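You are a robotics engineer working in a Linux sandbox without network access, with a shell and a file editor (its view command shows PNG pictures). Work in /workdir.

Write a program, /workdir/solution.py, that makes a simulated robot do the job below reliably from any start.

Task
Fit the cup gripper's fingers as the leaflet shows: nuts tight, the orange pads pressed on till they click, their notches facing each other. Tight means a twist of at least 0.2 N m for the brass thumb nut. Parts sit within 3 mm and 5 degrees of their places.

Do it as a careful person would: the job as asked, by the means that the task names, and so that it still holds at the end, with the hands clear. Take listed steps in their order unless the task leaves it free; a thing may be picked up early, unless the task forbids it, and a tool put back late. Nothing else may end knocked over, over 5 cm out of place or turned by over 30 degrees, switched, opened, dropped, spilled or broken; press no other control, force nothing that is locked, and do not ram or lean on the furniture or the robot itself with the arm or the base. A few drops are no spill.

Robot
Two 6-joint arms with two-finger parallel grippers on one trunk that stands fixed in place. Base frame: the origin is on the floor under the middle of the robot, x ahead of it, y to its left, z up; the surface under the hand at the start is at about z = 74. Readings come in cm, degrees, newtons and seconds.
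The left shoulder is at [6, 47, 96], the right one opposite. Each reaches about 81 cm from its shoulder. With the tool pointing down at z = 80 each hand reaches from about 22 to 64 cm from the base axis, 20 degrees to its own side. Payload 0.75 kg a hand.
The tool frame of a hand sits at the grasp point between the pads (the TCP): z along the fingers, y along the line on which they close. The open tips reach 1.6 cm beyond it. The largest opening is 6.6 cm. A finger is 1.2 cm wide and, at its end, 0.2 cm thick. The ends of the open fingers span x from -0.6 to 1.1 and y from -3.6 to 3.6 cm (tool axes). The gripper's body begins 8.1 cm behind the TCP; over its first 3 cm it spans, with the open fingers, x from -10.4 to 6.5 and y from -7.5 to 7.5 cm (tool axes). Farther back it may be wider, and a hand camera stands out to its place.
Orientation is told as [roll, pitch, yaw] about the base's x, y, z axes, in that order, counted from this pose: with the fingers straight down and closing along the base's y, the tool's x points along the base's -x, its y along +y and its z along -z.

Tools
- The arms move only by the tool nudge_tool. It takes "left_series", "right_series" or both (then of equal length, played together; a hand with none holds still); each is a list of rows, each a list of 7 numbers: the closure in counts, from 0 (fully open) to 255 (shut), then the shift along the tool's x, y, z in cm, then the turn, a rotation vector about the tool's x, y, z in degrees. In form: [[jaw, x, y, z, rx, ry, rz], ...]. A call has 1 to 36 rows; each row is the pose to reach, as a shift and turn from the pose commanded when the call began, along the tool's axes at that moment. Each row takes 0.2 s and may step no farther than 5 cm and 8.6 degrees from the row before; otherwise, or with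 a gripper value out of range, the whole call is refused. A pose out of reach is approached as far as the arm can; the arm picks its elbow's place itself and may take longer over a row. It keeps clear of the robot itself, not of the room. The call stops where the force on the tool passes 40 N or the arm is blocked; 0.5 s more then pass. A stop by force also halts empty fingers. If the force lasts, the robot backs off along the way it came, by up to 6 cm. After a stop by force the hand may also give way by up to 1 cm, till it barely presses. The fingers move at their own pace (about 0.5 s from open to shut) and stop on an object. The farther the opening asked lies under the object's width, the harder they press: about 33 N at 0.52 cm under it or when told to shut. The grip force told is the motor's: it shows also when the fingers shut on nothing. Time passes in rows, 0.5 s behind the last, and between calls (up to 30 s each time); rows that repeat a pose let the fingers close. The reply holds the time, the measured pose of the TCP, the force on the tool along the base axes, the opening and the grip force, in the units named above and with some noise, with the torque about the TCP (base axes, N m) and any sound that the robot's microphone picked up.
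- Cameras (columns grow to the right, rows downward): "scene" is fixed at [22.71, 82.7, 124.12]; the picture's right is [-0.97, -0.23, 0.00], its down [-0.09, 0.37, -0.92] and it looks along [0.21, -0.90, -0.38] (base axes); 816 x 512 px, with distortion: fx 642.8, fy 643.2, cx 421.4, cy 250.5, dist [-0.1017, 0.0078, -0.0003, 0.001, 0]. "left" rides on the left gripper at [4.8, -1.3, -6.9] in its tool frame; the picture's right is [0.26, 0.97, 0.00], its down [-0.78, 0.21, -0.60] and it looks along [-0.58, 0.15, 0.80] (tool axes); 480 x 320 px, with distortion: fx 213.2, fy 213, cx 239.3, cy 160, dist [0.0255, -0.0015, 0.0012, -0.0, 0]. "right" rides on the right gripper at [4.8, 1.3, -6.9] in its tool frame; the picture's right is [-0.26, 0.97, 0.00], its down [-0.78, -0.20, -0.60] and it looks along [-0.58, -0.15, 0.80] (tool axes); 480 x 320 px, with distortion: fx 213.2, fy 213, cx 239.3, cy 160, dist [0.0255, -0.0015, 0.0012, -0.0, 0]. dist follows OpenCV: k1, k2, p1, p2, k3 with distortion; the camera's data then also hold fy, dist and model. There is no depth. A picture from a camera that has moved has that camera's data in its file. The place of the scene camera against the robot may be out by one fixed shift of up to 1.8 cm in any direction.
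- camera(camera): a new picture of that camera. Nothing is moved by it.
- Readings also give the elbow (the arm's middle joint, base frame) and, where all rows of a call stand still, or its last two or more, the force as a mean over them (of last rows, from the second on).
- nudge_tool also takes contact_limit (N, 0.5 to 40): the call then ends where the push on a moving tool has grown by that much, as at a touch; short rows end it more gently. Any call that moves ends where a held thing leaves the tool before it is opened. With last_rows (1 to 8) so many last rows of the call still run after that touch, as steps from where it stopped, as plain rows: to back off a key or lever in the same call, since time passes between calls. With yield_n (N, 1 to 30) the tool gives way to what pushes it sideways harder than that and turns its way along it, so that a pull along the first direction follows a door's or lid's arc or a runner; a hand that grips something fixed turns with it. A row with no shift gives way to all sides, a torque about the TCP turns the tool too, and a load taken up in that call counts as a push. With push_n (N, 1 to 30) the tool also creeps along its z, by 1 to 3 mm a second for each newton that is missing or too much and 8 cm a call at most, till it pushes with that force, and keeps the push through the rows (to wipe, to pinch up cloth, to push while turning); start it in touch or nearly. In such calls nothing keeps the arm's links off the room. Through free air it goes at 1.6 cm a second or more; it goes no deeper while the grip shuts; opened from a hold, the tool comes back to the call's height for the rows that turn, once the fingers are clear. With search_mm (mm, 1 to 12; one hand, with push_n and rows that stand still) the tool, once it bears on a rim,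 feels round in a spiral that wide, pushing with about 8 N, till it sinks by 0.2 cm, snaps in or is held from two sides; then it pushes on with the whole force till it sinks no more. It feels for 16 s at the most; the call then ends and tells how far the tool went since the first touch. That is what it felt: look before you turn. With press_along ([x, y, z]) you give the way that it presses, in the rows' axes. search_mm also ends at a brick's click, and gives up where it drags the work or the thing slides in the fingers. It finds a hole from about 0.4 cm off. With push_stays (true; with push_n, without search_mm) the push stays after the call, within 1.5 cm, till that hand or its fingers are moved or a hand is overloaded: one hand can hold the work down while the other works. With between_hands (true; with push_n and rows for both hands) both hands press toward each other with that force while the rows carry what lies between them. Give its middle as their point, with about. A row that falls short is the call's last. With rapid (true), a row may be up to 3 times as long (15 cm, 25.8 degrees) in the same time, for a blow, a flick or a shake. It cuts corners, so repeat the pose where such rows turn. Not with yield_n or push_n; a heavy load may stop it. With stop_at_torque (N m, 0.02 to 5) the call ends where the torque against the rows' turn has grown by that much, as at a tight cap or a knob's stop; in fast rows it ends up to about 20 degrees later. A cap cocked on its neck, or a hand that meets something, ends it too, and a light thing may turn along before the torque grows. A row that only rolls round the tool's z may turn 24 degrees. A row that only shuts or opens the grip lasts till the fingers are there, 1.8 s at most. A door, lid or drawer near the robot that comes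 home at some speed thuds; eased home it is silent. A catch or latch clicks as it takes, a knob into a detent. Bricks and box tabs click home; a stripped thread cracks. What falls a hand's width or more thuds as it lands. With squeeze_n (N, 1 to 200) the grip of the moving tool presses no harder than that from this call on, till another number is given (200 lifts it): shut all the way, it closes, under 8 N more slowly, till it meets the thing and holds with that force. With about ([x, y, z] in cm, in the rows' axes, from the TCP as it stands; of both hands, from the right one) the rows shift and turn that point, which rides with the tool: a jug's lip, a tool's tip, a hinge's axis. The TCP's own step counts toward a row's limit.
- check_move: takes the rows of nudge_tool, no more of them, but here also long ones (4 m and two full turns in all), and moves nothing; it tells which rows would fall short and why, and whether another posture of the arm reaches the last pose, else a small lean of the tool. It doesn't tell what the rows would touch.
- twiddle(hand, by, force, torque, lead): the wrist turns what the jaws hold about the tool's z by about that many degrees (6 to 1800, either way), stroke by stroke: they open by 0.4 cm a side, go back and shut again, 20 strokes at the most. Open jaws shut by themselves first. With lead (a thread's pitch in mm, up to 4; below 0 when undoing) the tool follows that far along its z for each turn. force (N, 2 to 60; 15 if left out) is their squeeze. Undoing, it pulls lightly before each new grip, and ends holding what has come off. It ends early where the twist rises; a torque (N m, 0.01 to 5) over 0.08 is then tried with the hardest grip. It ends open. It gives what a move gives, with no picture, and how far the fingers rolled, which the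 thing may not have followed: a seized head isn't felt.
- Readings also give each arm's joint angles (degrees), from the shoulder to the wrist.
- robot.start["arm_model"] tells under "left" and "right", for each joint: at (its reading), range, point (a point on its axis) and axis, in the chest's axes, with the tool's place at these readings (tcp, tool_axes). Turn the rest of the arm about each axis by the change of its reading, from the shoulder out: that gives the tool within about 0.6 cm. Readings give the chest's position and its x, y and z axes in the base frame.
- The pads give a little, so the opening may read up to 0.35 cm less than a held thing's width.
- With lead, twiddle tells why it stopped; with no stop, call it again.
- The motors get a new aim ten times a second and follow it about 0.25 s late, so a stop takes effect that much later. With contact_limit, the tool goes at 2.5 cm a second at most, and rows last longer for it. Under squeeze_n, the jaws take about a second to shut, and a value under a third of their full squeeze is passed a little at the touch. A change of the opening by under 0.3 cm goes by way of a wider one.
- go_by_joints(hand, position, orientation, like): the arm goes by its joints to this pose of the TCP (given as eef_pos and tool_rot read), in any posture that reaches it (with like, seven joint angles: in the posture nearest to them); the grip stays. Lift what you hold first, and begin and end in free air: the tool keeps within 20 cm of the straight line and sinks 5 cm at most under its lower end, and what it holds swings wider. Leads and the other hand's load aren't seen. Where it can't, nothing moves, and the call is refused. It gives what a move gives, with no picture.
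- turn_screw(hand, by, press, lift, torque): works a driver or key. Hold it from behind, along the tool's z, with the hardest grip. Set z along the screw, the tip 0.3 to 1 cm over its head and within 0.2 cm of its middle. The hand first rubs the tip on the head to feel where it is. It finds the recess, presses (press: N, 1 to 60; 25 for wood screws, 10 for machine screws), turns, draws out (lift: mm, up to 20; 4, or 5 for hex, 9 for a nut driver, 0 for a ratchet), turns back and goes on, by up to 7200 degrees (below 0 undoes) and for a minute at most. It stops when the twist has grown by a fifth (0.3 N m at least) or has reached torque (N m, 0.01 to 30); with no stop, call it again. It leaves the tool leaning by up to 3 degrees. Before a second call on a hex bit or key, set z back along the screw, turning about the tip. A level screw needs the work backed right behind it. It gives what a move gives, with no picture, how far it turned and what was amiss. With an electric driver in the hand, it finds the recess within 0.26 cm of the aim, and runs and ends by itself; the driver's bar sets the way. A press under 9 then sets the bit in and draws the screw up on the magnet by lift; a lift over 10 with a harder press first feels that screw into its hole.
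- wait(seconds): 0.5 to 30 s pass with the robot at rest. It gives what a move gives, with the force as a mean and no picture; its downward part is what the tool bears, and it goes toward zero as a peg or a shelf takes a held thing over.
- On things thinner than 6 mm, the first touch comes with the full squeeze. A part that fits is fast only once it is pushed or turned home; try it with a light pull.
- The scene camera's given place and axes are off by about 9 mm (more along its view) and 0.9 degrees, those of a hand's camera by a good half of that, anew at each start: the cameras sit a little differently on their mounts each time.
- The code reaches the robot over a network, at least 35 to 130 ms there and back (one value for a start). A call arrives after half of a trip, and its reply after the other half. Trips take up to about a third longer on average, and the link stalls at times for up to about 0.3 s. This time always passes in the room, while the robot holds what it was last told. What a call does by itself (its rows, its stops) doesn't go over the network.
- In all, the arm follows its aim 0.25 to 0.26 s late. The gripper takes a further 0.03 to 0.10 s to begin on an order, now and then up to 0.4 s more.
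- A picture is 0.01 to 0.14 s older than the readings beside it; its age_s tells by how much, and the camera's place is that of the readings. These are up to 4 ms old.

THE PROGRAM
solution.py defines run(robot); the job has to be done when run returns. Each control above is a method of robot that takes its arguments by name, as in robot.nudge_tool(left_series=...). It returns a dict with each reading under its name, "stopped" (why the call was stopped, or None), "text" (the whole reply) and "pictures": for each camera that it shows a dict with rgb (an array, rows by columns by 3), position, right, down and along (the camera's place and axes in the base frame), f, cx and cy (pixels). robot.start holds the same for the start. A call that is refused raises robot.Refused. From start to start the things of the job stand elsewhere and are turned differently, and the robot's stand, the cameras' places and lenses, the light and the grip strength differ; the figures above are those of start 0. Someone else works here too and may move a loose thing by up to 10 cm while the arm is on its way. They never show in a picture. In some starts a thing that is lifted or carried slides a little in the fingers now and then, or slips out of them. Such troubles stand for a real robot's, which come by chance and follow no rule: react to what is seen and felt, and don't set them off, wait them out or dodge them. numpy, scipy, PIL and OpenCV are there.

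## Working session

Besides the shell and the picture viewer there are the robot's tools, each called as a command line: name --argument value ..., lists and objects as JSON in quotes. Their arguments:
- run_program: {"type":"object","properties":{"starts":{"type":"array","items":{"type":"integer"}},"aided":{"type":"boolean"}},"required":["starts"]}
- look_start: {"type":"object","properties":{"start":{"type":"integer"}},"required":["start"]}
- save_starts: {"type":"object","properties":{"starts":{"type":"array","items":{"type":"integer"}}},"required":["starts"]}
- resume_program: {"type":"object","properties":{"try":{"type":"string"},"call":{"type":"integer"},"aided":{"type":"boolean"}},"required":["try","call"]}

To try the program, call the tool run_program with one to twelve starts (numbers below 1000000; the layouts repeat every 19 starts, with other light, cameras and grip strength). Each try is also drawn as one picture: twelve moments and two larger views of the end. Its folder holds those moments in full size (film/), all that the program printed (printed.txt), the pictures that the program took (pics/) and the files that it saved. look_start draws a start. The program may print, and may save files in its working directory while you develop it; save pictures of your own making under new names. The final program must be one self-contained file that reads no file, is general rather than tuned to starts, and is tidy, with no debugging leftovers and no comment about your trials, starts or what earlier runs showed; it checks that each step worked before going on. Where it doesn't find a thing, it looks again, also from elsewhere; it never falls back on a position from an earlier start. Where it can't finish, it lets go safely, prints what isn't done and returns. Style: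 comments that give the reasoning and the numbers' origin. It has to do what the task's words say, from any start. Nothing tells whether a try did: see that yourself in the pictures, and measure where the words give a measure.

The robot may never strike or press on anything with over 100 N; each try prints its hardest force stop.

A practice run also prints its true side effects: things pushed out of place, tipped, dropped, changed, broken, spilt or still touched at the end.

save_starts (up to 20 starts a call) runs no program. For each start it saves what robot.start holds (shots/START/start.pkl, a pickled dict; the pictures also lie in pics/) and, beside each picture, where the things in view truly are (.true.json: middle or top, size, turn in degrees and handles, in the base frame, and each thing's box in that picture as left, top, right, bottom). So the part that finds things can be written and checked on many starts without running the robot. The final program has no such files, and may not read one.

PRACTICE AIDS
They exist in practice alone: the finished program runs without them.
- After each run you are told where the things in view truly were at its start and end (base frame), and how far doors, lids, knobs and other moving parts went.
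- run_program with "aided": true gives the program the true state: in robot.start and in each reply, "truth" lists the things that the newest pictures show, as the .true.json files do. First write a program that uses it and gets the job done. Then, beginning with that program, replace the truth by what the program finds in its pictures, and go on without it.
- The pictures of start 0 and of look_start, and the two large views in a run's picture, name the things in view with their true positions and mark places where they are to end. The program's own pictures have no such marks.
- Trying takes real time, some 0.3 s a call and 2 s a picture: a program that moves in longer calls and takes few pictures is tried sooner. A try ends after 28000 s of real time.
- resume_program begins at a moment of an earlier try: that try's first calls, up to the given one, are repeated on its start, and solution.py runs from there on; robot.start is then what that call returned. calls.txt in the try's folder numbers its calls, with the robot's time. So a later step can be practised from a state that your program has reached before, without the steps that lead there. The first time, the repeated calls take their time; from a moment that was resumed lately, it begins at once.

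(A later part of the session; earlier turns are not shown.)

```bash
        self.map.target = thing
        cell.go(hand, aim(BACK + 2))
        self.map.loosen(thing, 0.1, 0.02, 0.1 * DEG, 1 * DEG)
        self.sight(hand, thing)
        if np.isinf(self.planner.costs(hand, thing, aim(0)[None, None], np.array([move.width]), 2.5, lenient=True)):
            raise Trouble("the %s has been moved" % thing.kind)
        if length(cell.tool(hand)[:3, 3] - aim(BACK + 2)[:3, 3]) > 2:
            cell.go(hand, aim(BACK + 2))
        arm.set_jaws(move.width + AJAR)
        cell.straight(hand, aim(3))
        self.watch(hand, thing)
        for _ in range(3):
            cell.straight(hand, aim(0), 0.7)
            self.watch(hand, thing)
            if (abs(place(invert(aim(0)), cell.tool(hand)[None, :3, 3])[0]) < (0.17, 0.25, 0.2)).all():
                break
        arm.set_jaws(0)
        self.map.moved(hand, arm.joints)
        if not -0.45 < arm.opening - move.width < 0.25:  # the pads give by up to 0.35
            raise Trouble("the grip on the %s missed" % thing.kind)
        held = invert(cell.tool(hand)) @ self.map.pose(thing) @ move.twin
        held[1, 3] -= place(held, [move.point])[0, 1]  # the jaws centre it
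        self.map.put_in_hand(thing, hand, held, 0.1, 1 * DEG)
        cell.straight(hand, shift(z=2.5) @ cell.tool(hand))
        cell.straight(hand, shift(z=1.0) @ cell.tool(hand) @ shift(z=-2))
        self.check_hold(thing)

    def check_hold(self, thing):
        self.map.loosen_held(thing, 0.04, 0.2 * DEG)
        self.cell.look(thing.holder)
        if thing.sight is False:
            raise Trouble("the %s is not in the fingers as it was" % thing.kind)

    # ---- setting down

    def aim(self, thing, pose, height):
        return shift(z=height) @ pose @ invert(self.map.frames[thing])

    def retreat(self, hand):
        self.cell.straight(hand, shift(z=1.0) @ self.cell.tool(hand) @ shift(z=-BACK))

    def let_go(self, thing, pose, *looseness):
        hand, arm = thing.holder, self.arms[thing.holder]
        arm.relax()
        arm.set_jaws(arm.opening + AJAR)
        self.map.put(thing, pose, *looseness)
        self.retreat(hand)
        self.sight(hand, thing)

    def set_down(self, thing, stations):
        """Lowers a thing until the table bears it, at the best of the stations."""
        poses = np.vstack([pose @ twins(thing.kind, pose) for pose in stations])
        hand, pose = thing.holder, poses[self.planner.best_pose(thing, poses, 2.5)]
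        self.cell.go(hand, self.aim(thing, pose, 2.0) @ shift(z=-3))
        self.check_hold(thing)
        self.cell.straight(hand, self.aim(thing, pose, 0.7))
        self.cell.straight(hand, self.aim(thing, pose, -0.45), 0.25, free=False)
        self.let_go(thing, pose, 0.25, 0.03, 0.3 * DEG, 3 * DEG)

    def slide_home(self, thing, goal, end):
        """Lowers a part by steps. The arm is a spring of about 8 N a centimetre, so falling short
        means a touch; the part is then stirred in ever wider circles until it drops in."""
        stalls = 0
        while stalls < 3 and (height := self.offset(thing, goal())[1]) > end + 0.25:
            depth = max(height - (0.65 if stalls else 0.8), end - 0.5)
            if stalls:
                share = np.linspace(0, 1, 25)
                radius, angle = 0.25 * stalls * np.sin(np.pi * share), 4 * np.pi * share
                tools = shift(radius * np.cos(angle), radius * np.sin(angle)) @ self.aim(thing, goal(), depth)
            else:
                tools = self.aim(thing, goal(), np.linspace(height, depth, 4)[1:])
            self.cell.trace(thing.holder, tools, free=False)
            stalls = stalls + 1 if self.offset(thing, goal())[1] > height - 0.25 else 0

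    def snap_on(self, pad, goal):
        """Presses a pad on, with up to about 25 N, until it clicks. If no click is heard, a light
        pull tells whether it is fast."""
        for depth in (0.6, 1.2, 2.0, 2.8):
            if "snap" in self.arms[pad.holder].sounds:
                return True
            self.cell.trace(pad.holder, self.aim(pad, goal(), np.array([0.4, 0.2, 0]) - depth), free=False)
        if "snap" in self.arms[pad.holder].sounds:
            return True
        self.cell.straight(pad.holder, self.aim(pad, goal(), 0.9), 0.3, free=False)
        return self.offset(pad, goal())[1] < 0.35

    def insert(self, thing, side):
        """Lines a part up over its seat, with both in the same picture, and puts it on."""
        cell, hand, kind, way = self.cell, thing.holder, thing.kind, WAYS[thing.kind]
        turns = twins(kind, np.eye(4))
        turn = turns[self.planner.best_pose(thing, self.seat(kind, side) @ turns, way.mouth + 1)]

        def goal():
            return self.seat(kind, side) @ turn

        cell.go(hand, self.aim(thing, goal(), way.mouth + 1) @ shift(z=-BACK + 1))
        for _ in range(3):
            self.check_hold(thing)
            for tries, height in enumerate((1.0, 0.6, 0.45, 0.45)):
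                cell.straight(hand, self.aim(thing, goal(), way.mouth + height), 0.7)
                self.check_hold(thing)
                if tries and self.offset(thing, goal())[0] < 0.1:
                    break
            self.arms[hand].sounds = ""
            self.slide_home(thing, goal, way.end)
            self.check_hold(thing)
            if self.offset(thing, goal())[1] < way.safe and (kind != "pad" or self.snap_on(thing, goal)):
                break
            cell.straight(hand, shift(z=way.mouth + 1 - self.offset(thing, goal())[1]) @ cell.tool(hand), 0.5)
        else:
            raise Trouble("the %s doesn't go on" % kind)
        self.let_go(thing, shift(z=way.end) @ goal(), 0.1, 0.25, 1.5 * DEG, 1.5 * DEG)
        beside, above, turned = self.offset(thing, goal())
        if beside > 0.3 or above > way.end + 0.3 or turned > 5 * DEG:  # the task's limits
            raise Trouble("the %s doesn't sit right" % kind)
        thing.side = side

    # ---- tightening

    def tighten(self, nut):
        """Runs a nut down in strokes about the stud, sinking with the thread. It is tight when it is
        seen on the finger's foot and two grips in a row have met the twist."""
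        cell = self.cell
        hand, tools = self.planner.stroke(nut, self.seat("nut", nut.side))
        arm, width, sinking = self.arms[hand], grips("nut").widths[0], PITCH * np.arange(len(tools)) * 7.5 / 360
        # The rows are as long as keeps the wrist, 21 cm up the tool, under 1.5 cm a row.
        skip = int(np.clip(1.5 / (21 * length(tools[0, :2, 2]) + 0.1) / (7.5 * DEG), 1, 3))

        def height():
            return self.offset(nut, self.seat("nut", nut.side))[1]

        def stroke():
            return shift(z=np.maximum(height() - sinking, 0)) @ self.seat("nut", nut.side) @ tools

        self.map.target, turned, stops = None, 0.0, 0
        cell.go(hand, stroke()[0] @ shift(z=-BACK))
        arm.set_jaws(width + AJAR)
        cell.look(hand)
        while stops < 2:
            if turned > 12 * PITCH:  # the thread has seven turns
                raise Trouble("the nut doesn't run down")
            for _ in range(3):
                if length(cell.tool(hand)[:3, 3] - stroke()[0, :3, 3]) > 0.2:
                    cell.straight(hand, stroke()[0], 0.7)
            arm.set_jaws(0)
            if abs(arm.opening - width + 0.1) > 0.35:
                raise Trouble("the grip on the nut missed")
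            poses, fast = stroke(), min(skip, 2) if height() > 0.3 else 1
            stopped = cell.trace(hand, poses[fast::fast], turn=(fast + 0.1) * 7.5 * DEG, free=False,
                                 rapid=fast > 1, stop_at_torque=TWIST)
            if not stopped:
                arm.relax()
            reached = length(untwist(invert(poses) @ cell.tool(hand))[:, 3:]).argmin()
            arm.set_jaws(width + AJAR)
            turned += sinking[reached]
            self.map.frames[nut] = shift(z=-min(sinking[reached], height())) @ self.map.frames[nut]
            self.map.loosen(nut, 0.02, 0.1, 0, 0)
            stops = stops + 1 if stopped else 0
            if stops < 2:
                level = shift(z=max(height(), 0)) @ self.seat("nut", nut.side) @ tools
                cell.trace(hand, level[np.r_[reached:0:-skip, 0]], turn=(skip + 0.1) * 7.5 * DEG, rapid=skip > 1)
                cell.look(hand)
        self.retreat(hand)
        self.sight(hand, nut)
        if height() > 0.25:
            raise Trouble("the nut binds before it is down")

    # ---- the whole

    def restock(self, needed):
        """Looks for all that is missing, since it could be in the way; twice, unless it is needed now."""
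        for kind in self.cell.missing():
            if kind == needed or self.searches[kind] < 2:
                self.cell.find(kind)
                self.searches[kind] += kind in self.cell.missing()

    def advance(self, kind):
        """Makes one move towards having both parts of a kind fitted."""
        for side in SIDES:
            if self.fitted(kind, side) and (kind, side) not in self.done:
                if kind == "nut":
                    self.tighten(self.fitted(kind, side))
                return self.done.append((kind, side))
        self.restock(kind)
        loose = [thing for thing in self.cell.things(kind) if not thing.side]
        if not loose:
            raise Trouble("no %s is to be found" % kind)
        seats = {side: self.seat(kind, side) for side in SIDES if (kind, side) not in self.done}
        move, side = self.planner.plan(loose, seats, WAYS[kind].mouth + 1)
        self.pick(move)
        if move.station is None:
            self.insert(move.thing, side)
        else:
            self.set_down(move.thing, [move.station])

    def free_hands(self):
        """After trouble: whatever is still held goes back on the table, and the hands draw back."""
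        for hand, arm in self.arms.items():
            thing = self.cell.held(hand)
            if thing and arm.opening < grips(thing.kind).widths.min() - 0.6:
                self.cell.forget(thing)  # it has slipped out
            elif thing:
                self.cell.straight(hand, shift(z=2.0) @ self.cell.tool(hand) @ shift(z=-2))
                self.set_down(thing, self.planner.stations(thing))
            if self.cell.hand_gaps(hand, self.cell.tool(hand)[None])[0] < 1:
                if arm.closure == 255:
                    arm.relax()
                    arm.set_jaws(arm.opening + AJAR)
                self.retreat(hand)

    def work(self):
        self.cell.take_stock()
        for kind in STEPS:
            failures = moves = 0
            while any((kind, side) not in self.done for side in SIDES):
                self.planner.caprice, moves = 0.5 * failures, moves + 1
                try:
                    self.free_hands() if failures else None
                    self.advance(kind)
                except Trouble as trouble:
                    failures += 1
                    print("Trying again, since", trouble)
                    if failures > 10:
                        raise
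                if moves > 30:
                    raise Trouble("the %ss don't get any nearer to their places" % kind)

    def finish(self):
        for action in (self.free_hands, *[functools.partial(self.cell.park, hand) for hand in HANDS]):
            try:
                action()
            except Trouble as trouble:
                print("While clearing away:", trouble)
        left = ["%s (%s)" % (kind, "left" if side > 0 else "right") for kind in STEPS for side in SIDES
                if (kind, side) not in self.done]
        print("Not done: " + ", ".join(left) if left else "Done: dowels and fingers seated, nuts tight, pads clicked on.")


def run(robot):
    job = Job(robot)
    try:
        job.work()
    except Trouble as trouble:
        print("Giving up, since", trouble)
    job.finish()
EOF
cat > dev/dry.py <<'EOF'
# kinematic dry run with perfect perception: tests planner, ways and reach
exec(open('/workdir/dev/load.py').read())
def truth_job(s,rnd=None):
    r=type('R',(),{'Refused':KeyError})(); r.start=pickle.load(open(f'/workdir/shots/{s}/start.pkl','rb')); j=Job(r); c=j.cell
    for k,M in truth_things(truth_of(s)):
        if k=='leaflet' and abs(M[1,3])>40: continue
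        c.map.put(c.body if k=='body' else Thing(k),M,.1,0,0,0)
    if not c.things('leaflet'): c2=thaw(Cell,None,sorted(glob.glob(glob.glob(f'/workdir/runs/0[01][09]_start{s}')[0]+'/state_*.pkl'))[0]); c.map.put(Thing('leaflet'),c2.map.pose(c2.things('leaflet')[0]),.1,0,0,0)
    if rnd is not None:
        for h in HANDS: c.map.offsets[h]=rnd.normal(0,1,6)*np.array([.7,.5,.5,2.5,2,2.5])*DEG
    for h in HANDS: c.map.moved(h,c.arms[h].joints)
    return j
S=dict(t=0,w=0,out=[],turn=0)
def follow(self,path,stride=3.0,turn=7*DEG,free=True,**o):
    n=len(resample(np.vstack([self.joints,path]),stride,turn)); S['t']+=.9+.2*n; self.stopped=None; self.joints=np.array(path)[-1]
    if 'stop_at_torque' in o:
        S['turn']+=len(path)*turn
        if S['turn']>7*2*np.pi: self.stopped='torque grew'
    self.sounds='snap'
Arm.follow=follow; Arm.relax=lambda s:None
def set_jaws(self,o): self.closure=round(255*(1-min(o/6.6,1))); self.opening=o or S['w']-.1; S['t']+=1.3
Arm.set_jaws=set_jaws
def look(self,cam):
    for t in self.map.things: t.sight=True
Cell.look=look; Cell.take_stock=lambda s:None
lean=lambda T:np.degrees(np.arccos(-T[2,2].clip(-1,1)))
_pick=Job.pick
def pick(self,m):
    S['w']=m.width; T=self.map.pose(m.thing)@m.twin@m.hold; sk=0 if m.thing.kind in ROUND else length(untwist(m.twin)[3:])/DEG
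    S['out'].append('%s:%s %.1f %.0f%s%s%s'%(m.thing.kind[0],m.hand[0],m.cost,lean(T),'v' if T[2,0]>.05 else '',' SKEW%.0f'%sk if sk>1 else '','>' if m.station is not None else '')); _pick(self,m)
Job.pick=pick
_st=Planner.stroke
def st(self,n,s):
    h,T=_st(self,n,s); S['turn']=0; S['w']=2.66; S['out'].append('[%s %.0f %d]'%(h[0],lean(T[0]),(len(T)-1)*7.5)); return h,T
Planner.stroke=st
import builtins
def print(*a): S['out'].append('!! '+' '.join(map(str,a))) if not str(a[0]).startswith('Done') else None
def go(j,name):
    S.update(t=0,out=[]); t0=time.time()
    try: j.work()
    except Trouble as e: print('GIVE UP',e)
    j.finish(); builtins.print(name,' | '.join(S['out'])[:900],'sim %.0f cpu %.0f'%(S['t'],time.time()-t0),flush=True)
if __name__=='__main__':
    for s in map(int,sys.argv[1:]): go(truth_job(s%19,np.random.default_rng(s) if s>18 else None),s)
EOF
export OMP_NUM_THREADS=1 OPENBLAS_NUM_THREADS=1; (timeout 550 python3 dev/dry.py 13 7 2 0 6 > /tmp/a.txt 2>&1 &  timeout 550 python3 dev/dry.py 1 3 4 5 8 > /tmp/b.txt 2>&1; wait); cat /tmp/a.txt /tmp/b.txt
```

```text
13 d:l 0.3 15 | d:r 0.3 15 | f:l 0.9 22v | !! Trying again, since no clear way for the left hand | f:l 0.8 22v | f:r 0.7 15v | n:r 0.4 0 | [r 8 300] | n:l 0.4 0 | [l 0 300] | p:l 0.8 22v | p:r 1.2 15 sim 534 cpu 69
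7 d:r 1.6 30v | d:l 1.0 22 | !! Trying again, since no clear way for the left hand | d:l 0.9 15 | f:r 6.8 15> | f:r 2.9 45v | !! Trying again, since no finger can be brought to its place | !! Trying again, since no finger can be brought to its place | !! Trying again, since no finger can be brought to its place | !! Trying again, since no finger can be brought to its place | !! Trying again, since no finger can be brought to its place | !! Trying again, since no finger can be brought to its place | !! Trying again, since no finger can be brought to its place | !! Trying again, since no finger can be brought to its place | !! Trying again, since no finger can be brought to its place | !! Trying again, since no finger can be brought to its place | !! Trying again, since no finger can be brought to its place | !! GIVE UP no finger can be brought to its place | !! Not done: finger (left), nut  sim 154 cpu 126
2 d:l 5.0 30 | !! Trying again, since no clear way for the left hand | !! Trying again, since the dowel can't be set down as it is held | !! Trying again, since the dowel can't be set down as it is held | !! Trying again, since the dowel can't be set down as it is held | !! Trying again, since the dowel can't be set down as it is held | !! Trying again, since the dowel can't be set down as it is held | !! Trying again, since the dowel can't be set down as it is held | !! Trying again, since the dowel can't be set down as it is held | !! Trying again, since the dowel can't be set down as it is held | !! Trying again, since the dowel can't be set down as it is held | !! Trying again, since the dowel can't be set down as it is held | !! GIVE UP the dowel can't be set down as it is held | !! While clearing away: the dowel can't be set down as it is held | !! Not done: dowel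 (left), dowel (righ sim 37 cpu 27
0 d:l 0.5 15 | d:r 1.9 23 | f:l 1.7 30v | f:r 1.0 22v | n:r 5.3 22v> | n:l 0.7 7 | [l 15 135] | n:r 0.6 7 | [r 0 300] | p:l 6.2 8> | p:l 1.7 38v | !! Trying again, since no pad can be brought to its place | !! Trying again, since no pad can be brought to its place | !! Trying again, since no pad can be brought to its place | !! Trying again, since no pad can be brought to its place | !! Trying again, since no pad can be brought to its place | !! Trying again, since no pad can be brought to its place | !! Trying again, since no pad can be brought to its place | !! Trying again, since no pad can be brought to its place | !! Trying again, since no pad can be brought to its place | !! Trying again, since no pad can be brought to its place | !! Trying again, since no pad can be brought to its place | !! GIVE UP no pad can be brought to its place | !! Not done: pad (right) sim 588 cpu 119
6 d:l 2.2 38v | d:l 0.8 15 | f:r 2.9 45v | f:l 1.5 30v | n:r 1.6 22v | [r 30 105] | n:l 3.3 38v | !! Trying again, since no clear way for the left hand | !! Trying again, since no clear way for the left hand | n:l 1.2 15v | [l 15 120] | p:r 8.7 52 | p:l 5.8 38 sim 750 cpu 36
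1 d:r 1.6 30v | !! Trying again, since no clear way for the right hand | d:l 0.2 7 | d:l 1.4 15v | f:l 0.2 8 | f:r 4.5 15> | f:l 0.3 7 | n:l 2.3 15v | [r 30 105] | n:l 1.0 7 | [l 0 300] | p:r 3.9 45v | p:l 0.2 0 sim 716 cpu 119
3 d:l 0.6 15 | d:r 0.5 15 | f:r 2.1 38v | f:r 1.0 22v | n:l 1.7 15 | [l 15 142] | n:r 0.6 7 | [r 0 300] | p:l 4.1 45v | p:r 1.6 22 sim 569 cpu 51
4 d:l 1.2 23 | d:l 0.1 0 | f:l 1.8 30v | f:r 3.7 0> | f:l 0.4 15 | n:r 1.8 22 | [r 38 120] | n:l 0.4 0 | [l 0 300] | p:r 13.4 45v SKEW24 | p:l 1.2 7v sim 712 cpu 54
5 d:r 1.2 22 | d:r 0.9 15 | f:r 2.2 30v | f:r 2.2 7 | !! Trying again, since no clear way for the right hand | f:r 0.7 15 | n:r 2.7 30v | [l 45 67] | n:r 0.7 7 | [r 0 300] | p:l 6.6 30v> | p:r 1.9 38v | p:r 0.9 22v sim 815 cpu 48
8 d:r 1.5 30v | d:l 1.5 22 | f:l 3.4 52v | f:l 1.4 30v | n:r 1.6 22v | [r 30 105] | n:r 7.3 30v> | !! Trying again, since no clear way for the right hand | !! Trying again, since no clear way for the right hand | n:l 3.6 30v | [l 23 127] | p:r 12.4 7v> | p:r 8.4 52 | p:l 3.1 38v sim 818 cpu 42
```

```bash
cd /workdir && ls -la . src dev && wc -l src/* && cat dev/build.sh && cat src/a_geometry.py src/b_models.py
```

```text
.:
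total 112
drwxr-xr-x  9 agent agent  4096 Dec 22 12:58 .
drwxr-xr-x 22 root  root   4096 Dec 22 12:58 ..
drwxr-xr-x  2 agent agent  4096 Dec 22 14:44 __pycache__
drwxr-xr-x  2 agent agent  4096 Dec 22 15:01 dev
drwxr-xr-x  2 agent agent  4096 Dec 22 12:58 pics
drwxr-xr-x 43 agent agent  4096 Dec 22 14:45 runs
drwxr-xr-x 21 agent agent  4096 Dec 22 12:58 shots
-rw-r--r--  1 agent agent 73949 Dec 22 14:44 solution.py
drwxr-xr-x  2 agent agent  4096 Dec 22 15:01 src
drwxr-xr-x  3 agent agent  4096 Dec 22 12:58 start0

dev:
total 32096
drwxr-xr-x 2 agent agent     4096 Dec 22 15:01 .
drwxr-xr-x 9 agent agent     4096 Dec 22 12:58 ..
-rw-r--r-- 1 agent agent     3366 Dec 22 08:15 ba1.py
-rw-r--r-- 1 agent agent     3824 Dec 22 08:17 ba2.py
-rwxr-xr-x 1 agent agent      171 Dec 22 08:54 build.sh
-rw-r--r-- 1 agent agent     1813 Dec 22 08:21 carve.py
-rw-r--r-- 1 agent agent     1267 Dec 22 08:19 dim.json
-rw-r--r-- 1 agent agent     2564 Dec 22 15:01 dry.py
-rw-r--r-- 1 agent agent     2594 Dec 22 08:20 err1.py
-rw-r--r-- 1 agent agent     3290 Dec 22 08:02 fit0.py
-rw-r--r-- 1 agent agent 32678993 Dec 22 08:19 fits2.pkl
-rw-r--r-- 1 agent agent     2890 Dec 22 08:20 hand1.py
-rw-r--r-- 1 agent agent     4438 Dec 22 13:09 hooks.py
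-rw-r--r-- 1 agent agent     3478 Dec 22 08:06 kin0.py
-rw-r--r-- 1 agent agent     1222 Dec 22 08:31 kin1.py
-rw-r--r-- 1 agent agent     2093 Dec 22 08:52 lib.py
-rw-r--r-- 1 agent agent      903 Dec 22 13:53 load.py
-rw-r--r-- 1 agent agent     1430 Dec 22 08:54 mock.py
-rw-r--r-- 1 agent agent      808 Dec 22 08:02 mont.py
-rw-r--r-- 1 agent agent      695 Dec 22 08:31 play1.py
-rw-r--r-- 1 agent agent     1456 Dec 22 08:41 play2.py
-rw-r--r-- 1 agent agent     2934 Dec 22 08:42 play3.py
-rw-r--r-- 1 agent agent     1163 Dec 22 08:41 plot.py
-rw-r--r-- 1 agent agent      629 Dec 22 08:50 t_chroma.py
-rw-r--r-- 1 agent agent      617 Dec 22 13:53 t_dow.py
-rw-r--r-- 1 agent agent     1210 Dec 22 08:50 t_ekf.py
-rw-r--r-- 1 agent agent     1219 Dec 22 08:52 t_find0.py
-rw-r--r-- 1 agent agent     1324 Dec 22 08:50 t_leaf.py
-rw-r--r-- 1 agent agent     1672 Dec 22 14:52 t_nut.py
-rw-r--r-- 1 agent agent     1728 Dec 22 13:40 t_plan.py
-rw-r--r-- 1 agent agent     1385 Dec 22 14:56 t_play.py
-rw-r--r-- 1 agent agent     1131 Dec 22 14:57 t_play2.py
-rw-r--r-- 1 agent agent     1613 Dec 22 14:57 t_play3.py
-rw-r--r-- 1 agent agent     1276 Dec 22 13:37 t_replay.py
-rw-r--r-- 1 agent agent      854 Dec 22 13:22 t_search.py
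-rw-r--r-- 1 agent agent     7665 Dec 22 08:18 vis0.py
-rw-r--r-- 1 agent agent      533 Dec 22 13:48 x1.py
-rw-r--r-- 1 agent agent      467 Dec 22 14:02 x2.py
-rw-r--r-- 1 agent agent     2191 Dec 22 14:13 x3.py
-rw-r--r-- 1 agent agent     2131 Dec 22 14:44 x4.py
-rw-r--r-- 1 agent agent     1317 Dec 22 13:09 x_survey.py
-rw-r--r-- 1 agent agent     1776 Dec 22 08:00 xbase.py
-rw-r--r-- 1 agent agent     3040 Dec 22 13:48 xlib.py
-rw-r--r-- 1 agent agent      883 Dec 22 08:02 zoom.py

src:
total 112
drwxr-xr-x 2 agent agent  4096 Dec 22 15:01 .
drwxr-xr-x 9 agent agent  4096 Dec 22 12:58 ..
-rw-r--r-- 1 agent agent  8028 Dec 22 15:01 a_geometry.py
-rw-r--r-- 1 agent agent  8555 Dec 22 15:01 b_models.py
-rw-r--r-- 1 agent agent 22937 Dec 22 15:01 c_vision.py
-rw-r--r-- 1 agent agent  6047 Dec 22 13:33 d_search.py
-rw-r--r-- 1 agent agent  5310 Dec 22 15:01 e_arm.py
-rw-r--r-- 1 agent agent 13648 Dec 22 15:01 f_cell.py
-rw-r--r-- 1 agent agent 11538 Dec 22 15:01 g_grips.py
-rw-r--r-- 1 agent agent 15015 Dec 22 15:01 h_job.py
  197 src/a_geometry.py
  180 src/b_models.py
  410 src/c_vision.py
  102 src/d_search.py
   98 src/e_arm.py
  257 src/f_cell.py
  183 src/g_grips.py
  308 src/h_job.py
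 1735 total
#!/bin/bash
cd /workdir; cat src/*.py > solution.py; if [ -n "$1" ]; then cat dev/hooks.py "$@" >> solution.py; fi; python3 -m py_compile solution.py && wc -l solution.py
"""Fits a cup gripper's dowels, fingers, thumb nuts and pads in the leaflet's order.

The joints are soft and their readings are degrees off, so the program calibrates itself as it
goes: it fits edge models of all things to its pictures, and one Kalman filter holds the things'
poses together with the errors of arms and cameras. Grips and ways are planned on that map, and
each step is checked in a new picture. Units are cm and radians; poses are 4x4 frames.
"""
import collections
import functools
import itertools

import cv2
import numpy as np
from scipy.spatial import ConvexHull, cKDTree
from scipy.spatial.transform import Rotation

DEG = np.pi / 180
X, Y, Z = 0, 1, 2
UP = np.array([0.0, 0.0, 1.0])
TABLE = 74.0  # from the task; the map is tied to it, and the arms' heights are calibrated to suit


# ------------------------------------------------------------------------------------- geometry

def shift(x=0.0, y=0.0, z=0.0):
    """Translations; like spin, it takes arrays and then returns a stack of frames."""
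    pose = np.zeros(np.broadcast(x, y, z).shape + (4, 4)) + np.eye(4)
    pose[..., 0, 3], pose[..., 1, 3], pose[..., 2, 3] = x, y, z
    return pose


def spin(axis, angle):
    pose = np.zeros(np.shape(angle) + (4, 4)) + np.eye(4)
    j, k = (axis + 1) % 3, (axis + 2) % 3
    pose[..., j, j] = pose[..., k, k] = np.cos(angle)
    pose[..., k, j], pose[..., j, k] = np.sin(angle), -np.sin(angle)
    return pose


def invert(pose):
    back = np.zeros(pose.shape) + np.eye(4)
    back[..., :3, :3] = np.swapaxes(pose[..., :3, :3], -1, -2)
    back[..., :3, 3:] = -back[..., :3, :3] @ pose[..., :3, 3:]
    return back


def rotate(pose, vectors):
    return np.asarray(vectors, float) @ np.swapaxes(pose[..., :3, :3], -1, -2)


def place(pose, points):
    """Points (n, 3) taken through a frame, or through each frame of a stack."""
    return rotate(pose, points) + pose[..., None, :3, 3]


def twist(six):
    """The frame of a shift and a rotation vector."""
    six = np.asarray(six, float)
    pose = shift(six[..., 0], six[..., 1], six[..., 2])
    pose[..., :3, :3] = Rotation.from_rotvec(six[..., 3:]).as_matrix()
    return pose


def untwist(pose):
    return np.concatenate([pose[..., :3, 3], Rotation.from_matrix(pose[..., :3, :3]).as_rotvec()], -1)


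def adjoint(pose):
    """Turns a small twist in the frame's axes into the same motion in its parent's axes."""
    out = np.kron(np.eye(2), pose[:3, :3])
    out[:3, 3:] = np.cross(pose[:3, 3], pose[:3, :3].T).T
    return out


def length(vectors):
    return np.linalg.norm(vectors, axis=-1)


def unit(vectors):
    return vectors / (length(vectors)[..., None] + 1e-12)


def spaced(a, b, step):
    """Points from a to b, both included, at most a step apart."""
    a, b = np.asarray(a, float), np.asarray(b, float)
    return np.linspace(a, b, int(np.ceil(length(b - a) / step)) + 1)


def rectangle(x0, x1, y0, y1, z):
    return [(x0, y0, z), (x1, y0, z), (x1, y1, z), (x0, y1, z)]


def circle(x, y, z, radius, count):
    angle = np.arange(count) * 2 * np.pi / count
    return np.c_[x + radius * np.cos(angle), y + radius * np.sin(angle), np.full(count, z)]


class Shape:
    """A thing as convex solids, for clearance and hiding, and as the edges that a camera sees."""

    def __init__(self):
        self.planes, self.corners, self.barrels = [], [], []
        self.wire = np.zeros((0, 3))  # points along the solids' edges
        self.ends, self.edge_ids = np.zeros((0, 2, 3)), np.zeros(0, int)

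    def solid(self, bottom, top):
        """The hull of two outlines with as many corners each."""
        corners = np.array([*bottom, *top], float)
        self.corners.append(corners)
        self.planes.append(np.unique(ConvexHull(corners).equations.round(5), axis=0))
        wire = [spaced(a, b, 0.6) for a, b in self.sides(bottom, top)]
        self.wire = np.unique(np.vstack([self.wire, *wire]).round(3), axis=0)
        return self

    @staticmethod
    def sides(bottom, top):
        return [*zip(bottom, np.roll(bottom, 1, 0)), *zip(top, np.roll(top, 1, 0)), *zip(bottom, top)]

    def curve(self, points):
        """One edge, kept as short pieces."""
        self.ends = np.vstack([self.ends, np.stack([points[:-1], points[1:]], 1)])
        self.edge_ids = np.r_[self.edge_ids, np.full(len(points) - 1, len(self.edge_ids))]
        return self

    def lines(self, pairs):
        for a, b in pairs:
            self.curve(spaced(a, b, max(0.12, length(np.subtract(b, a)) / 60))[1:-1])
        return self

    def ring(self, x, y, z, radius):
        points = circle(x, y, z, radius, max(20, int(40 * radius)))
        return self.curve(np.vstack([points, points[:1]]))

    def box(self, x0, x1, y0, y1, z0, z1, edges=True):
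        bottom, top = rectangle(x0, x1, y0, y1, z0), rectangle(x0, x1, y0, y1, z1)
        return self.solid(bottom, top).lines(self.sides(bottom, top) if edges else [])

    def barrel(self, x, y, z0, z1, radius, edges=True):
        if edges:
            self.barrels.append((x, y, z0, z1, radius))
        return self.solid(circle(x, y, z0, radius, 12), circle(x, y, z1, radius, 12))

    def middle(self):
        return (self.wire.min(0) + self.wire.max(0)) / 2

    def radius(self):
        return length(self.wire - self.middle).max()

    def distance(self, points):
        """How far points lie outside (a little less near corners); negative inside."""
        return np.min([(points @ p[:, :3].T + p[:, 3]).max(-1) for p in self.planes], axis=0)

    def entry(self, eye, rays, grow=0.0):
        """The multiple of each ray at which it first enters the shape; infinite for a miss."""
        first = np.full(len(rays), np.inf)
        for planes in self.planes:
            slope = planes[:, :3] @ rays.T + 1e-12
            t = (grow - planes[:, :3] @ eye - planes[:, 3])[:, None] / slope
            enter, leave = np.where(slope < 0, t, 0).max(0), np.where(slope > 0, t, np.inf).min(0)
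            first = np.where(enter < leave, np.minimum(first, enter), first)
        return first

    def hides(self, eye, points, grow=-0.02, short=0.05):
        """Whether the shape, grown a little, stands before the points by more than short."""
        return self.entry(eye, points - eye, grow) < 1 - short / length(points - eye)

    def outline(self, eye, pitch):
        """Points, directions and numbers of the edges seen from eye, about pitch (an angle) apart."""
        ends, ids = [self.ends], [self.edge_ids]
        for x, y, z0, z1, radius in self.barrels:
            bearing = np.arctan2(eye[1] - y, eye[0] - x)
            graze = np.arccos(radius / max(radius, np.hypot(eye[0] - x, eye[1] - y)))
            for angle in (bearing - graze, bearing + graze):
                side = (x + radius * np.cos(angle), y + radius * np.sin(angle))
                points = spaced((*side, z0 + 0.1), (*side, z1 - 0.1), 0.12)
                ids.append(np.full(len(points) - 1, sum(map(len, ends))))
                ends.append(np.stack([points[:-1], points[1:]], 1))
        ends, ids = np.vstack(ends), np.concatenate(ids)
        steps = np.cumsum(length(unit(ends[:, 1] - eye) - unit(ends[:, 0] - eye))) // pitch
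        keep = np.flatnonzero(np.diff(steps, prepend=0))
        keep = keep[~self.hides(eye, ends[keep].mean(1))] if self.planes else keep
        return ends[keep].mean(1), unit(ends[keep, 1] - ends[keep, 0]), ids[keep]


def clearance(shape, poses, other, other_pose, enough=4.0):
    """The gap between a shape at each of the poses and another one, counted up to enough."""
    between = invert(other_pose) @ poses
    gap = np.full(len(poses), enough)
    near = other.distance(place(between, [shape.middle]))[:, 0] < shape.radius + enough
    if near.any():
        gap[near] = np.minimum(other.distance(place(between[near], shape.wire)).min(1),
                               shape.distance(place(invert(between[near]), other.wire)).min(1))
    return np.minimum(gap, enough)


# ---------------------------------------------------------------------------- models of the things
# All sizes were measured by fitting these models to close pictures from many sides. Each origin
# is the middle of the underside, with z up.

JAW_TOP, HOLE_Y, STUD_Y, STUD_TOP = 9.95, 6.2, 11.0, 13.3  # the body; its rail runs along y
HOLE_DEPTH = 1.55
FOOT, POST_X, POST_TOP, FINGER_TOP = 1.15, -4.17, 6.53, 8.0  # the finger; its post is at -x
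DOWEL_HOLE_X, STUD_HOLE_X = -1.57, 3.23
DOWEL_LENGTH, NUT_HEIGHT, PAD_HEIGHT = 4.4, 1.6, 3.0
SOCKET_X = 0.4  # in the pad's underside, behind its middle


def body_shape():
    shape = Shape().box(-5.5, 5.5, -8.0, 8.0, 0.0, 0.6).barrel(0, 0, 0.6, 3.3, 4.2, edges=False)
    shape.box(-3.53, 3.53, -5.89, 5.89, 3.3, 6.43).box(-2.73, 2.73, -13.13, 13.13, 6.43, 8.4)
    for side in (1, -1):
        shape.box(-1.79, 1.79, side * 2.42, side * 12.69, 8.4, JAW_TOP)
        shape.ring(0, side * HOLE_Y, JAW_TOP, 0.63).barrel(0, side * STUD_Y, JAW_TOP, STUD_TOP, 0.38)
    return shape


def finger_shape():
    profile = [(-4.85, 0), (4.85, 0), (4.85, FOOT), (-3.49, FOOT), (-3.49, POST_TOP), (-4.85, POST_TOP)]
    shape = Shape().lines(Shape.sides(*[[(x, y, z) for x, z in profile] for y in (-1.6, 1.6)]))
    shape.box(-4.85, 4.85, -1.6, 1.6, 0, FOOT, edges=False)
    shape.box(-4.85, -3.49, -1.6, 1.6, 0, POST_TOP, edges=False)
    shape.box(-4.55, -3.77, -1.0, 1.0, POST_TOP, 7.73)  # the tang, up to its chamfer
    shape.solid(rectangle(-4.55, -3.77, -1.0, 1.0, 7.73), rectangle(-4.35, -3.97, -0.8, 0.8, FINGER_TOP))
    return shape.ring(DOWEL_HOLE_X, 0, FOOT, 0.63).ring(STUD_HOLE_X, 0, FOOT, 0.47)


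def pad_shape():
    """The notch is at -x."""
    half = [(-0.61, 0), (-1.5, 1.41), (-1.5, 1.7), (1.5, 1.7)]
    profile = half + [(x, -y) for x, y in half[:0:-1]]
    shape = Shape().lines(Shape.sides(*[[(x, y, z) for x, y in profile] for z in (0, PAD_HEIGHT)]))
    for side in (1, -1):
        shape.solid(*[[(x, side * y, z) for x, y in half + [(1.5, 0)]] for z in (0, PAD_HEIGHT)])
    return shape


def nut_shape():
    """A knurled wheel on a serrated collar."""
    shape = Shape().barrel(0, 0, 0.4, NUT_HEIGHT, 1.33).barrel(0, 0, 0, 0.4, 1.15, edges=False)
    for z, radius in ((NUT_HEIGHT, 1.32), (NUT_HEIGHT, 0.5), (0.4, 1.32), (0, 1.16), (0, 0.5)):
        shape.ring(0, 0, z, radius)
    return shape


def dowel_shape():
    """Its rims are drawn half way up the chamfers, where the outline shows."""
    shape = Shape().barrel(0, 0, 0, DOWEL_LENGTH, 0.58)
    return shape.ring(0, 0, 0.04, 0.57).ring(0, 0, DOWEL_LENGTH - 0.02, 0.55)


def block_shape():
    return Shape().box(-5.0, 5.0, -2.2, 2.2, 0, 2.2).ring(-2.8, 0, 2.2, 0.69).ring(2.8, 0, 2.2, 0.69)


def leaflet_shape():
    """A board that leans back along x from its foot, with the room of its stand behind it."""
    face = [(0, -21.08, 0.3), (0, 21.08, 0.3), (14.93, 21.08, 26.5), (14.93, -21.08, 26.5)]
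    shape = Shape().lines(zip(face, np.roll(face, 1, 0)))
    return shape.solid(face, [(15.2, y, z) for _, y, z in face])


SHAPES = {"body": body_shape(), "leaflet": leaflet_shape(), "block": block_shape(), "finger": finger_shape(),
          "pad": pad_shape(), "nut": nut_shape(), "dowel": dowel_shape()}
ROUND = ("dowel", "nut")  # alike from all sides

# Points well inside each kind, where its colour must show from any side.
CORES = {"body": [(0, 0, 5)] + [(0, y, 8.4) for y in (-11, -7, -3, 3, 7, 11)],
         "leaflet": [(x, y, 1.76 * x) for x in (3, 9) for y in (0, -19, 19)],
         "block": [(x, y, 1.1) for x in (0, -4, 4) for y in (0, -1.2, 1.2)],
         "finger": [(x, 0, 0.6) for x in (0.8, -3.5, 4.2)] + [(POST_X, 0, z) for z in (2.5, 4.2, 6)],
         "pad": [(0.4, y, z) for y in (0, -1, 1) for z in (1.5, 0.6, 2.4)],
         "nut": [(0.8, 0, 0.8), (-0.8, 0, 0.8), (0, 0.8, 0.8), (0, -0.8, 0.8)],
         "dowel": [(0, 0, z) for z in (2.2, 0.6, 1.4, 3.0, 3.8)]}


def rests(kind):
    """The ways a kind can lie on a table at height 0, upright first, its first core over the origin."""
    tips = {"dowel": [(Y, 90)], "nut": [(Y, 90), (X, 180)], "pad": [(X, 90), (X, -90), (Y, 90), (Y, -90), (X, 180)],
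            "finger": [(X, 90), (X, -90), (Y, -90), (Y, 142.2)]}  # the last stands on tang and toe
    turned = [spin(axis, angle * DEG) for axis, angle in [(X, 0)] + tips.get(kind, [])]
    return [shift(*-place(pose, CORES[kind])[0, :2], -place(pose, SHAPES[kind].wire)[:, 2].min() * (i > 0)) @ pose
            for i, pose in enumerate(turned)]


# The robot's hand in the tool frame. A finger's tip is 0.97 wide, with its middle 0.29 off the TCP.
TIP_Z, TIP_X, FULL_OPENING = 1.63, 0.29, 6.6
PAD_Z = 1.0  # the middle of what the fingertips hold, along the tool


@functools.lru_cache(None)
def jaws_shape(opening):
    shape, gap = Shape(), opening / 2
    for side in (1, -1):
        tip = rectangle(-0.2, 0.77, side * (gap - 0.02), side * (gap + 0.24), TIP_Z)
        waist = rectangle(-2.22, 2.1, side * (gap + 0.55), side * (gap + 2.65), -4.0)
        root = rectangle(-2.8, 2.6, side * (gap + 0.55), side * (gap + 3.0), -8.1)
        shape.solid(tip, waist).solid(waist, root)
    return shape


def palm_shape():
    """Slide, housing, camera and motor; the task gives the outer bounds."""
    shape = Shape()
    for box in ((-2.8, 2.8, -7.5, 7.5, -11.5, -8.1), (-10.4, 0, -2.4, 2.4, -13.5, -8.4),
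                (3.8, 6.5, -2.5, 2.5, -11.0, -6.5), (-3.2, 3.2, -3.2, 3.2, -23.0, -11.0)):
        shape.box(*box, edges=False)
    return shape


def open_jaws_outline():
    """The three edges of each open finger that its own camera sees against the background."""
    shape, gap = Shape(), FULL_OPENING / 2
    near, far = np.array([0.771, gap - 0.017, TIP_Z]), np.array([-0.194, gap - 0.017, TIP_Z])
    edges = ((near, far, 0.85), (far, np.array([-2.223, gap + 0.546, -4.0]), 0.9),
             (near + (0, 0.255, 0), np.array([1.709, gap + 2.216, -3.0]), 0.75))
    for a, b, part in edges:
        for side in (1, -1):
            shape.lines([(a * (1, side, 1), (a + part * (b - a)) * (1, side, 1))])
    return shape


PALM, OPEN_JAWS = palm_shape(), open_jaws_outline()


def jaws(opening):
    return jaws_shape(round(float(opening) * 20) / 20)


# ---------------------------------------------------------------------------- the arms' geometry
# Link lengths as in robot.start["arm_model"]. The six moving joints are counted alike for both
# arms: swing, shoulder, elbow, forearm roll, wrist bend and tool roll.

UPPER_ARM, FOREARM, HAND = (5.96, 0.0, 30.0), 30.0, 19.975
# Some degrees inside the joints' ranges, and clear of the stretched elbow and straight wrist.
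JOINT_LOW = np.array([-170, -100, 30, -165, 12, -168]) * DEG
JOINT_HIGH = np.array([170, 67, 170, 165, 122, 168]) * DEG


def links(joints):
    """The frames at the six joints and of the tool, counted from the shoulder."""
    q = np.moveaxis(np.asarray(joints), -1, 0)
    steps = (spin(Z, q[0]), spin(Y, q[1]), shift(*UPPER_ARM) @ spin(Y, q[2]),
             shift(z=FOREARM) @ spin(Z, q[3]), spin(Y, q[4]), spin(Z, q[5]), shift(z=HAND))
    return list(itertools.accumulate(steps, np.matmul))


def joints_for(tool):
    """The inverse of links, elbow up. Out of reach the elbow comes out stretched."""
    wrist = tool[..., :3, 3] - HAND * tool[..., :3, 2]
    span, upper, crook = length(wrist), length(UPPER_ARM), np.arctan2(UPPER_ARM[0], UPPER_ARM[2])
    swing = np.arctan2(wrist[..., 1], wrist[..., 0])
    rise = np.arccos(np.clip((upper ** 2 + span ** 2 - FOREARM ** 2) / (2 * upper * span), -1, 1))
    shoulder = np.arccos(wrist[..., 2] / span) - rise - crook
    elbow = np.arccos(np.clip((span ** 2 - upper ** 2 - FOREARM ** 2) / (2 * upper * FOREARM), -1, 1)) + crook
    rest = invert(spin(Z, swing) @ spin(Y, shoulder + elbow)) @ tool
    return np.stack([swing, shoulder, elbow, np.arctan2(rest[..., 1, 2], rest[..., 0, 2]),
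                     np.arccos(rest[..., 2, 2].clip(-1, 1)), np.arctan2(rest[..., 2, 1], -rest[..., 2, 0])], -1)


def joint_twists(joints):
    """Columns: the twist, at the shoulder, of a turn of each joint."""
    frames = links(joints)
    return np.array([adjoint(frame)[:, 3 + axis] for frame, axis in zip(frames, (Z, Y, Y, Z, Y, Z))]).T


def within_reach(joints):
    return ((joints > JOINT_LOW) & (joints < JOINT_HIGH)).all(-1)


def tool_reading(reply, hand):
    pose = shift(*reply[hand + "_eef_pos"])
    pose[:3, :3] = Rotation.from_euler("xyz", reply[hand + "_tool_rot"], degrees=True).as_matrix()
    return pose @ spin(Y, np.pi)
```

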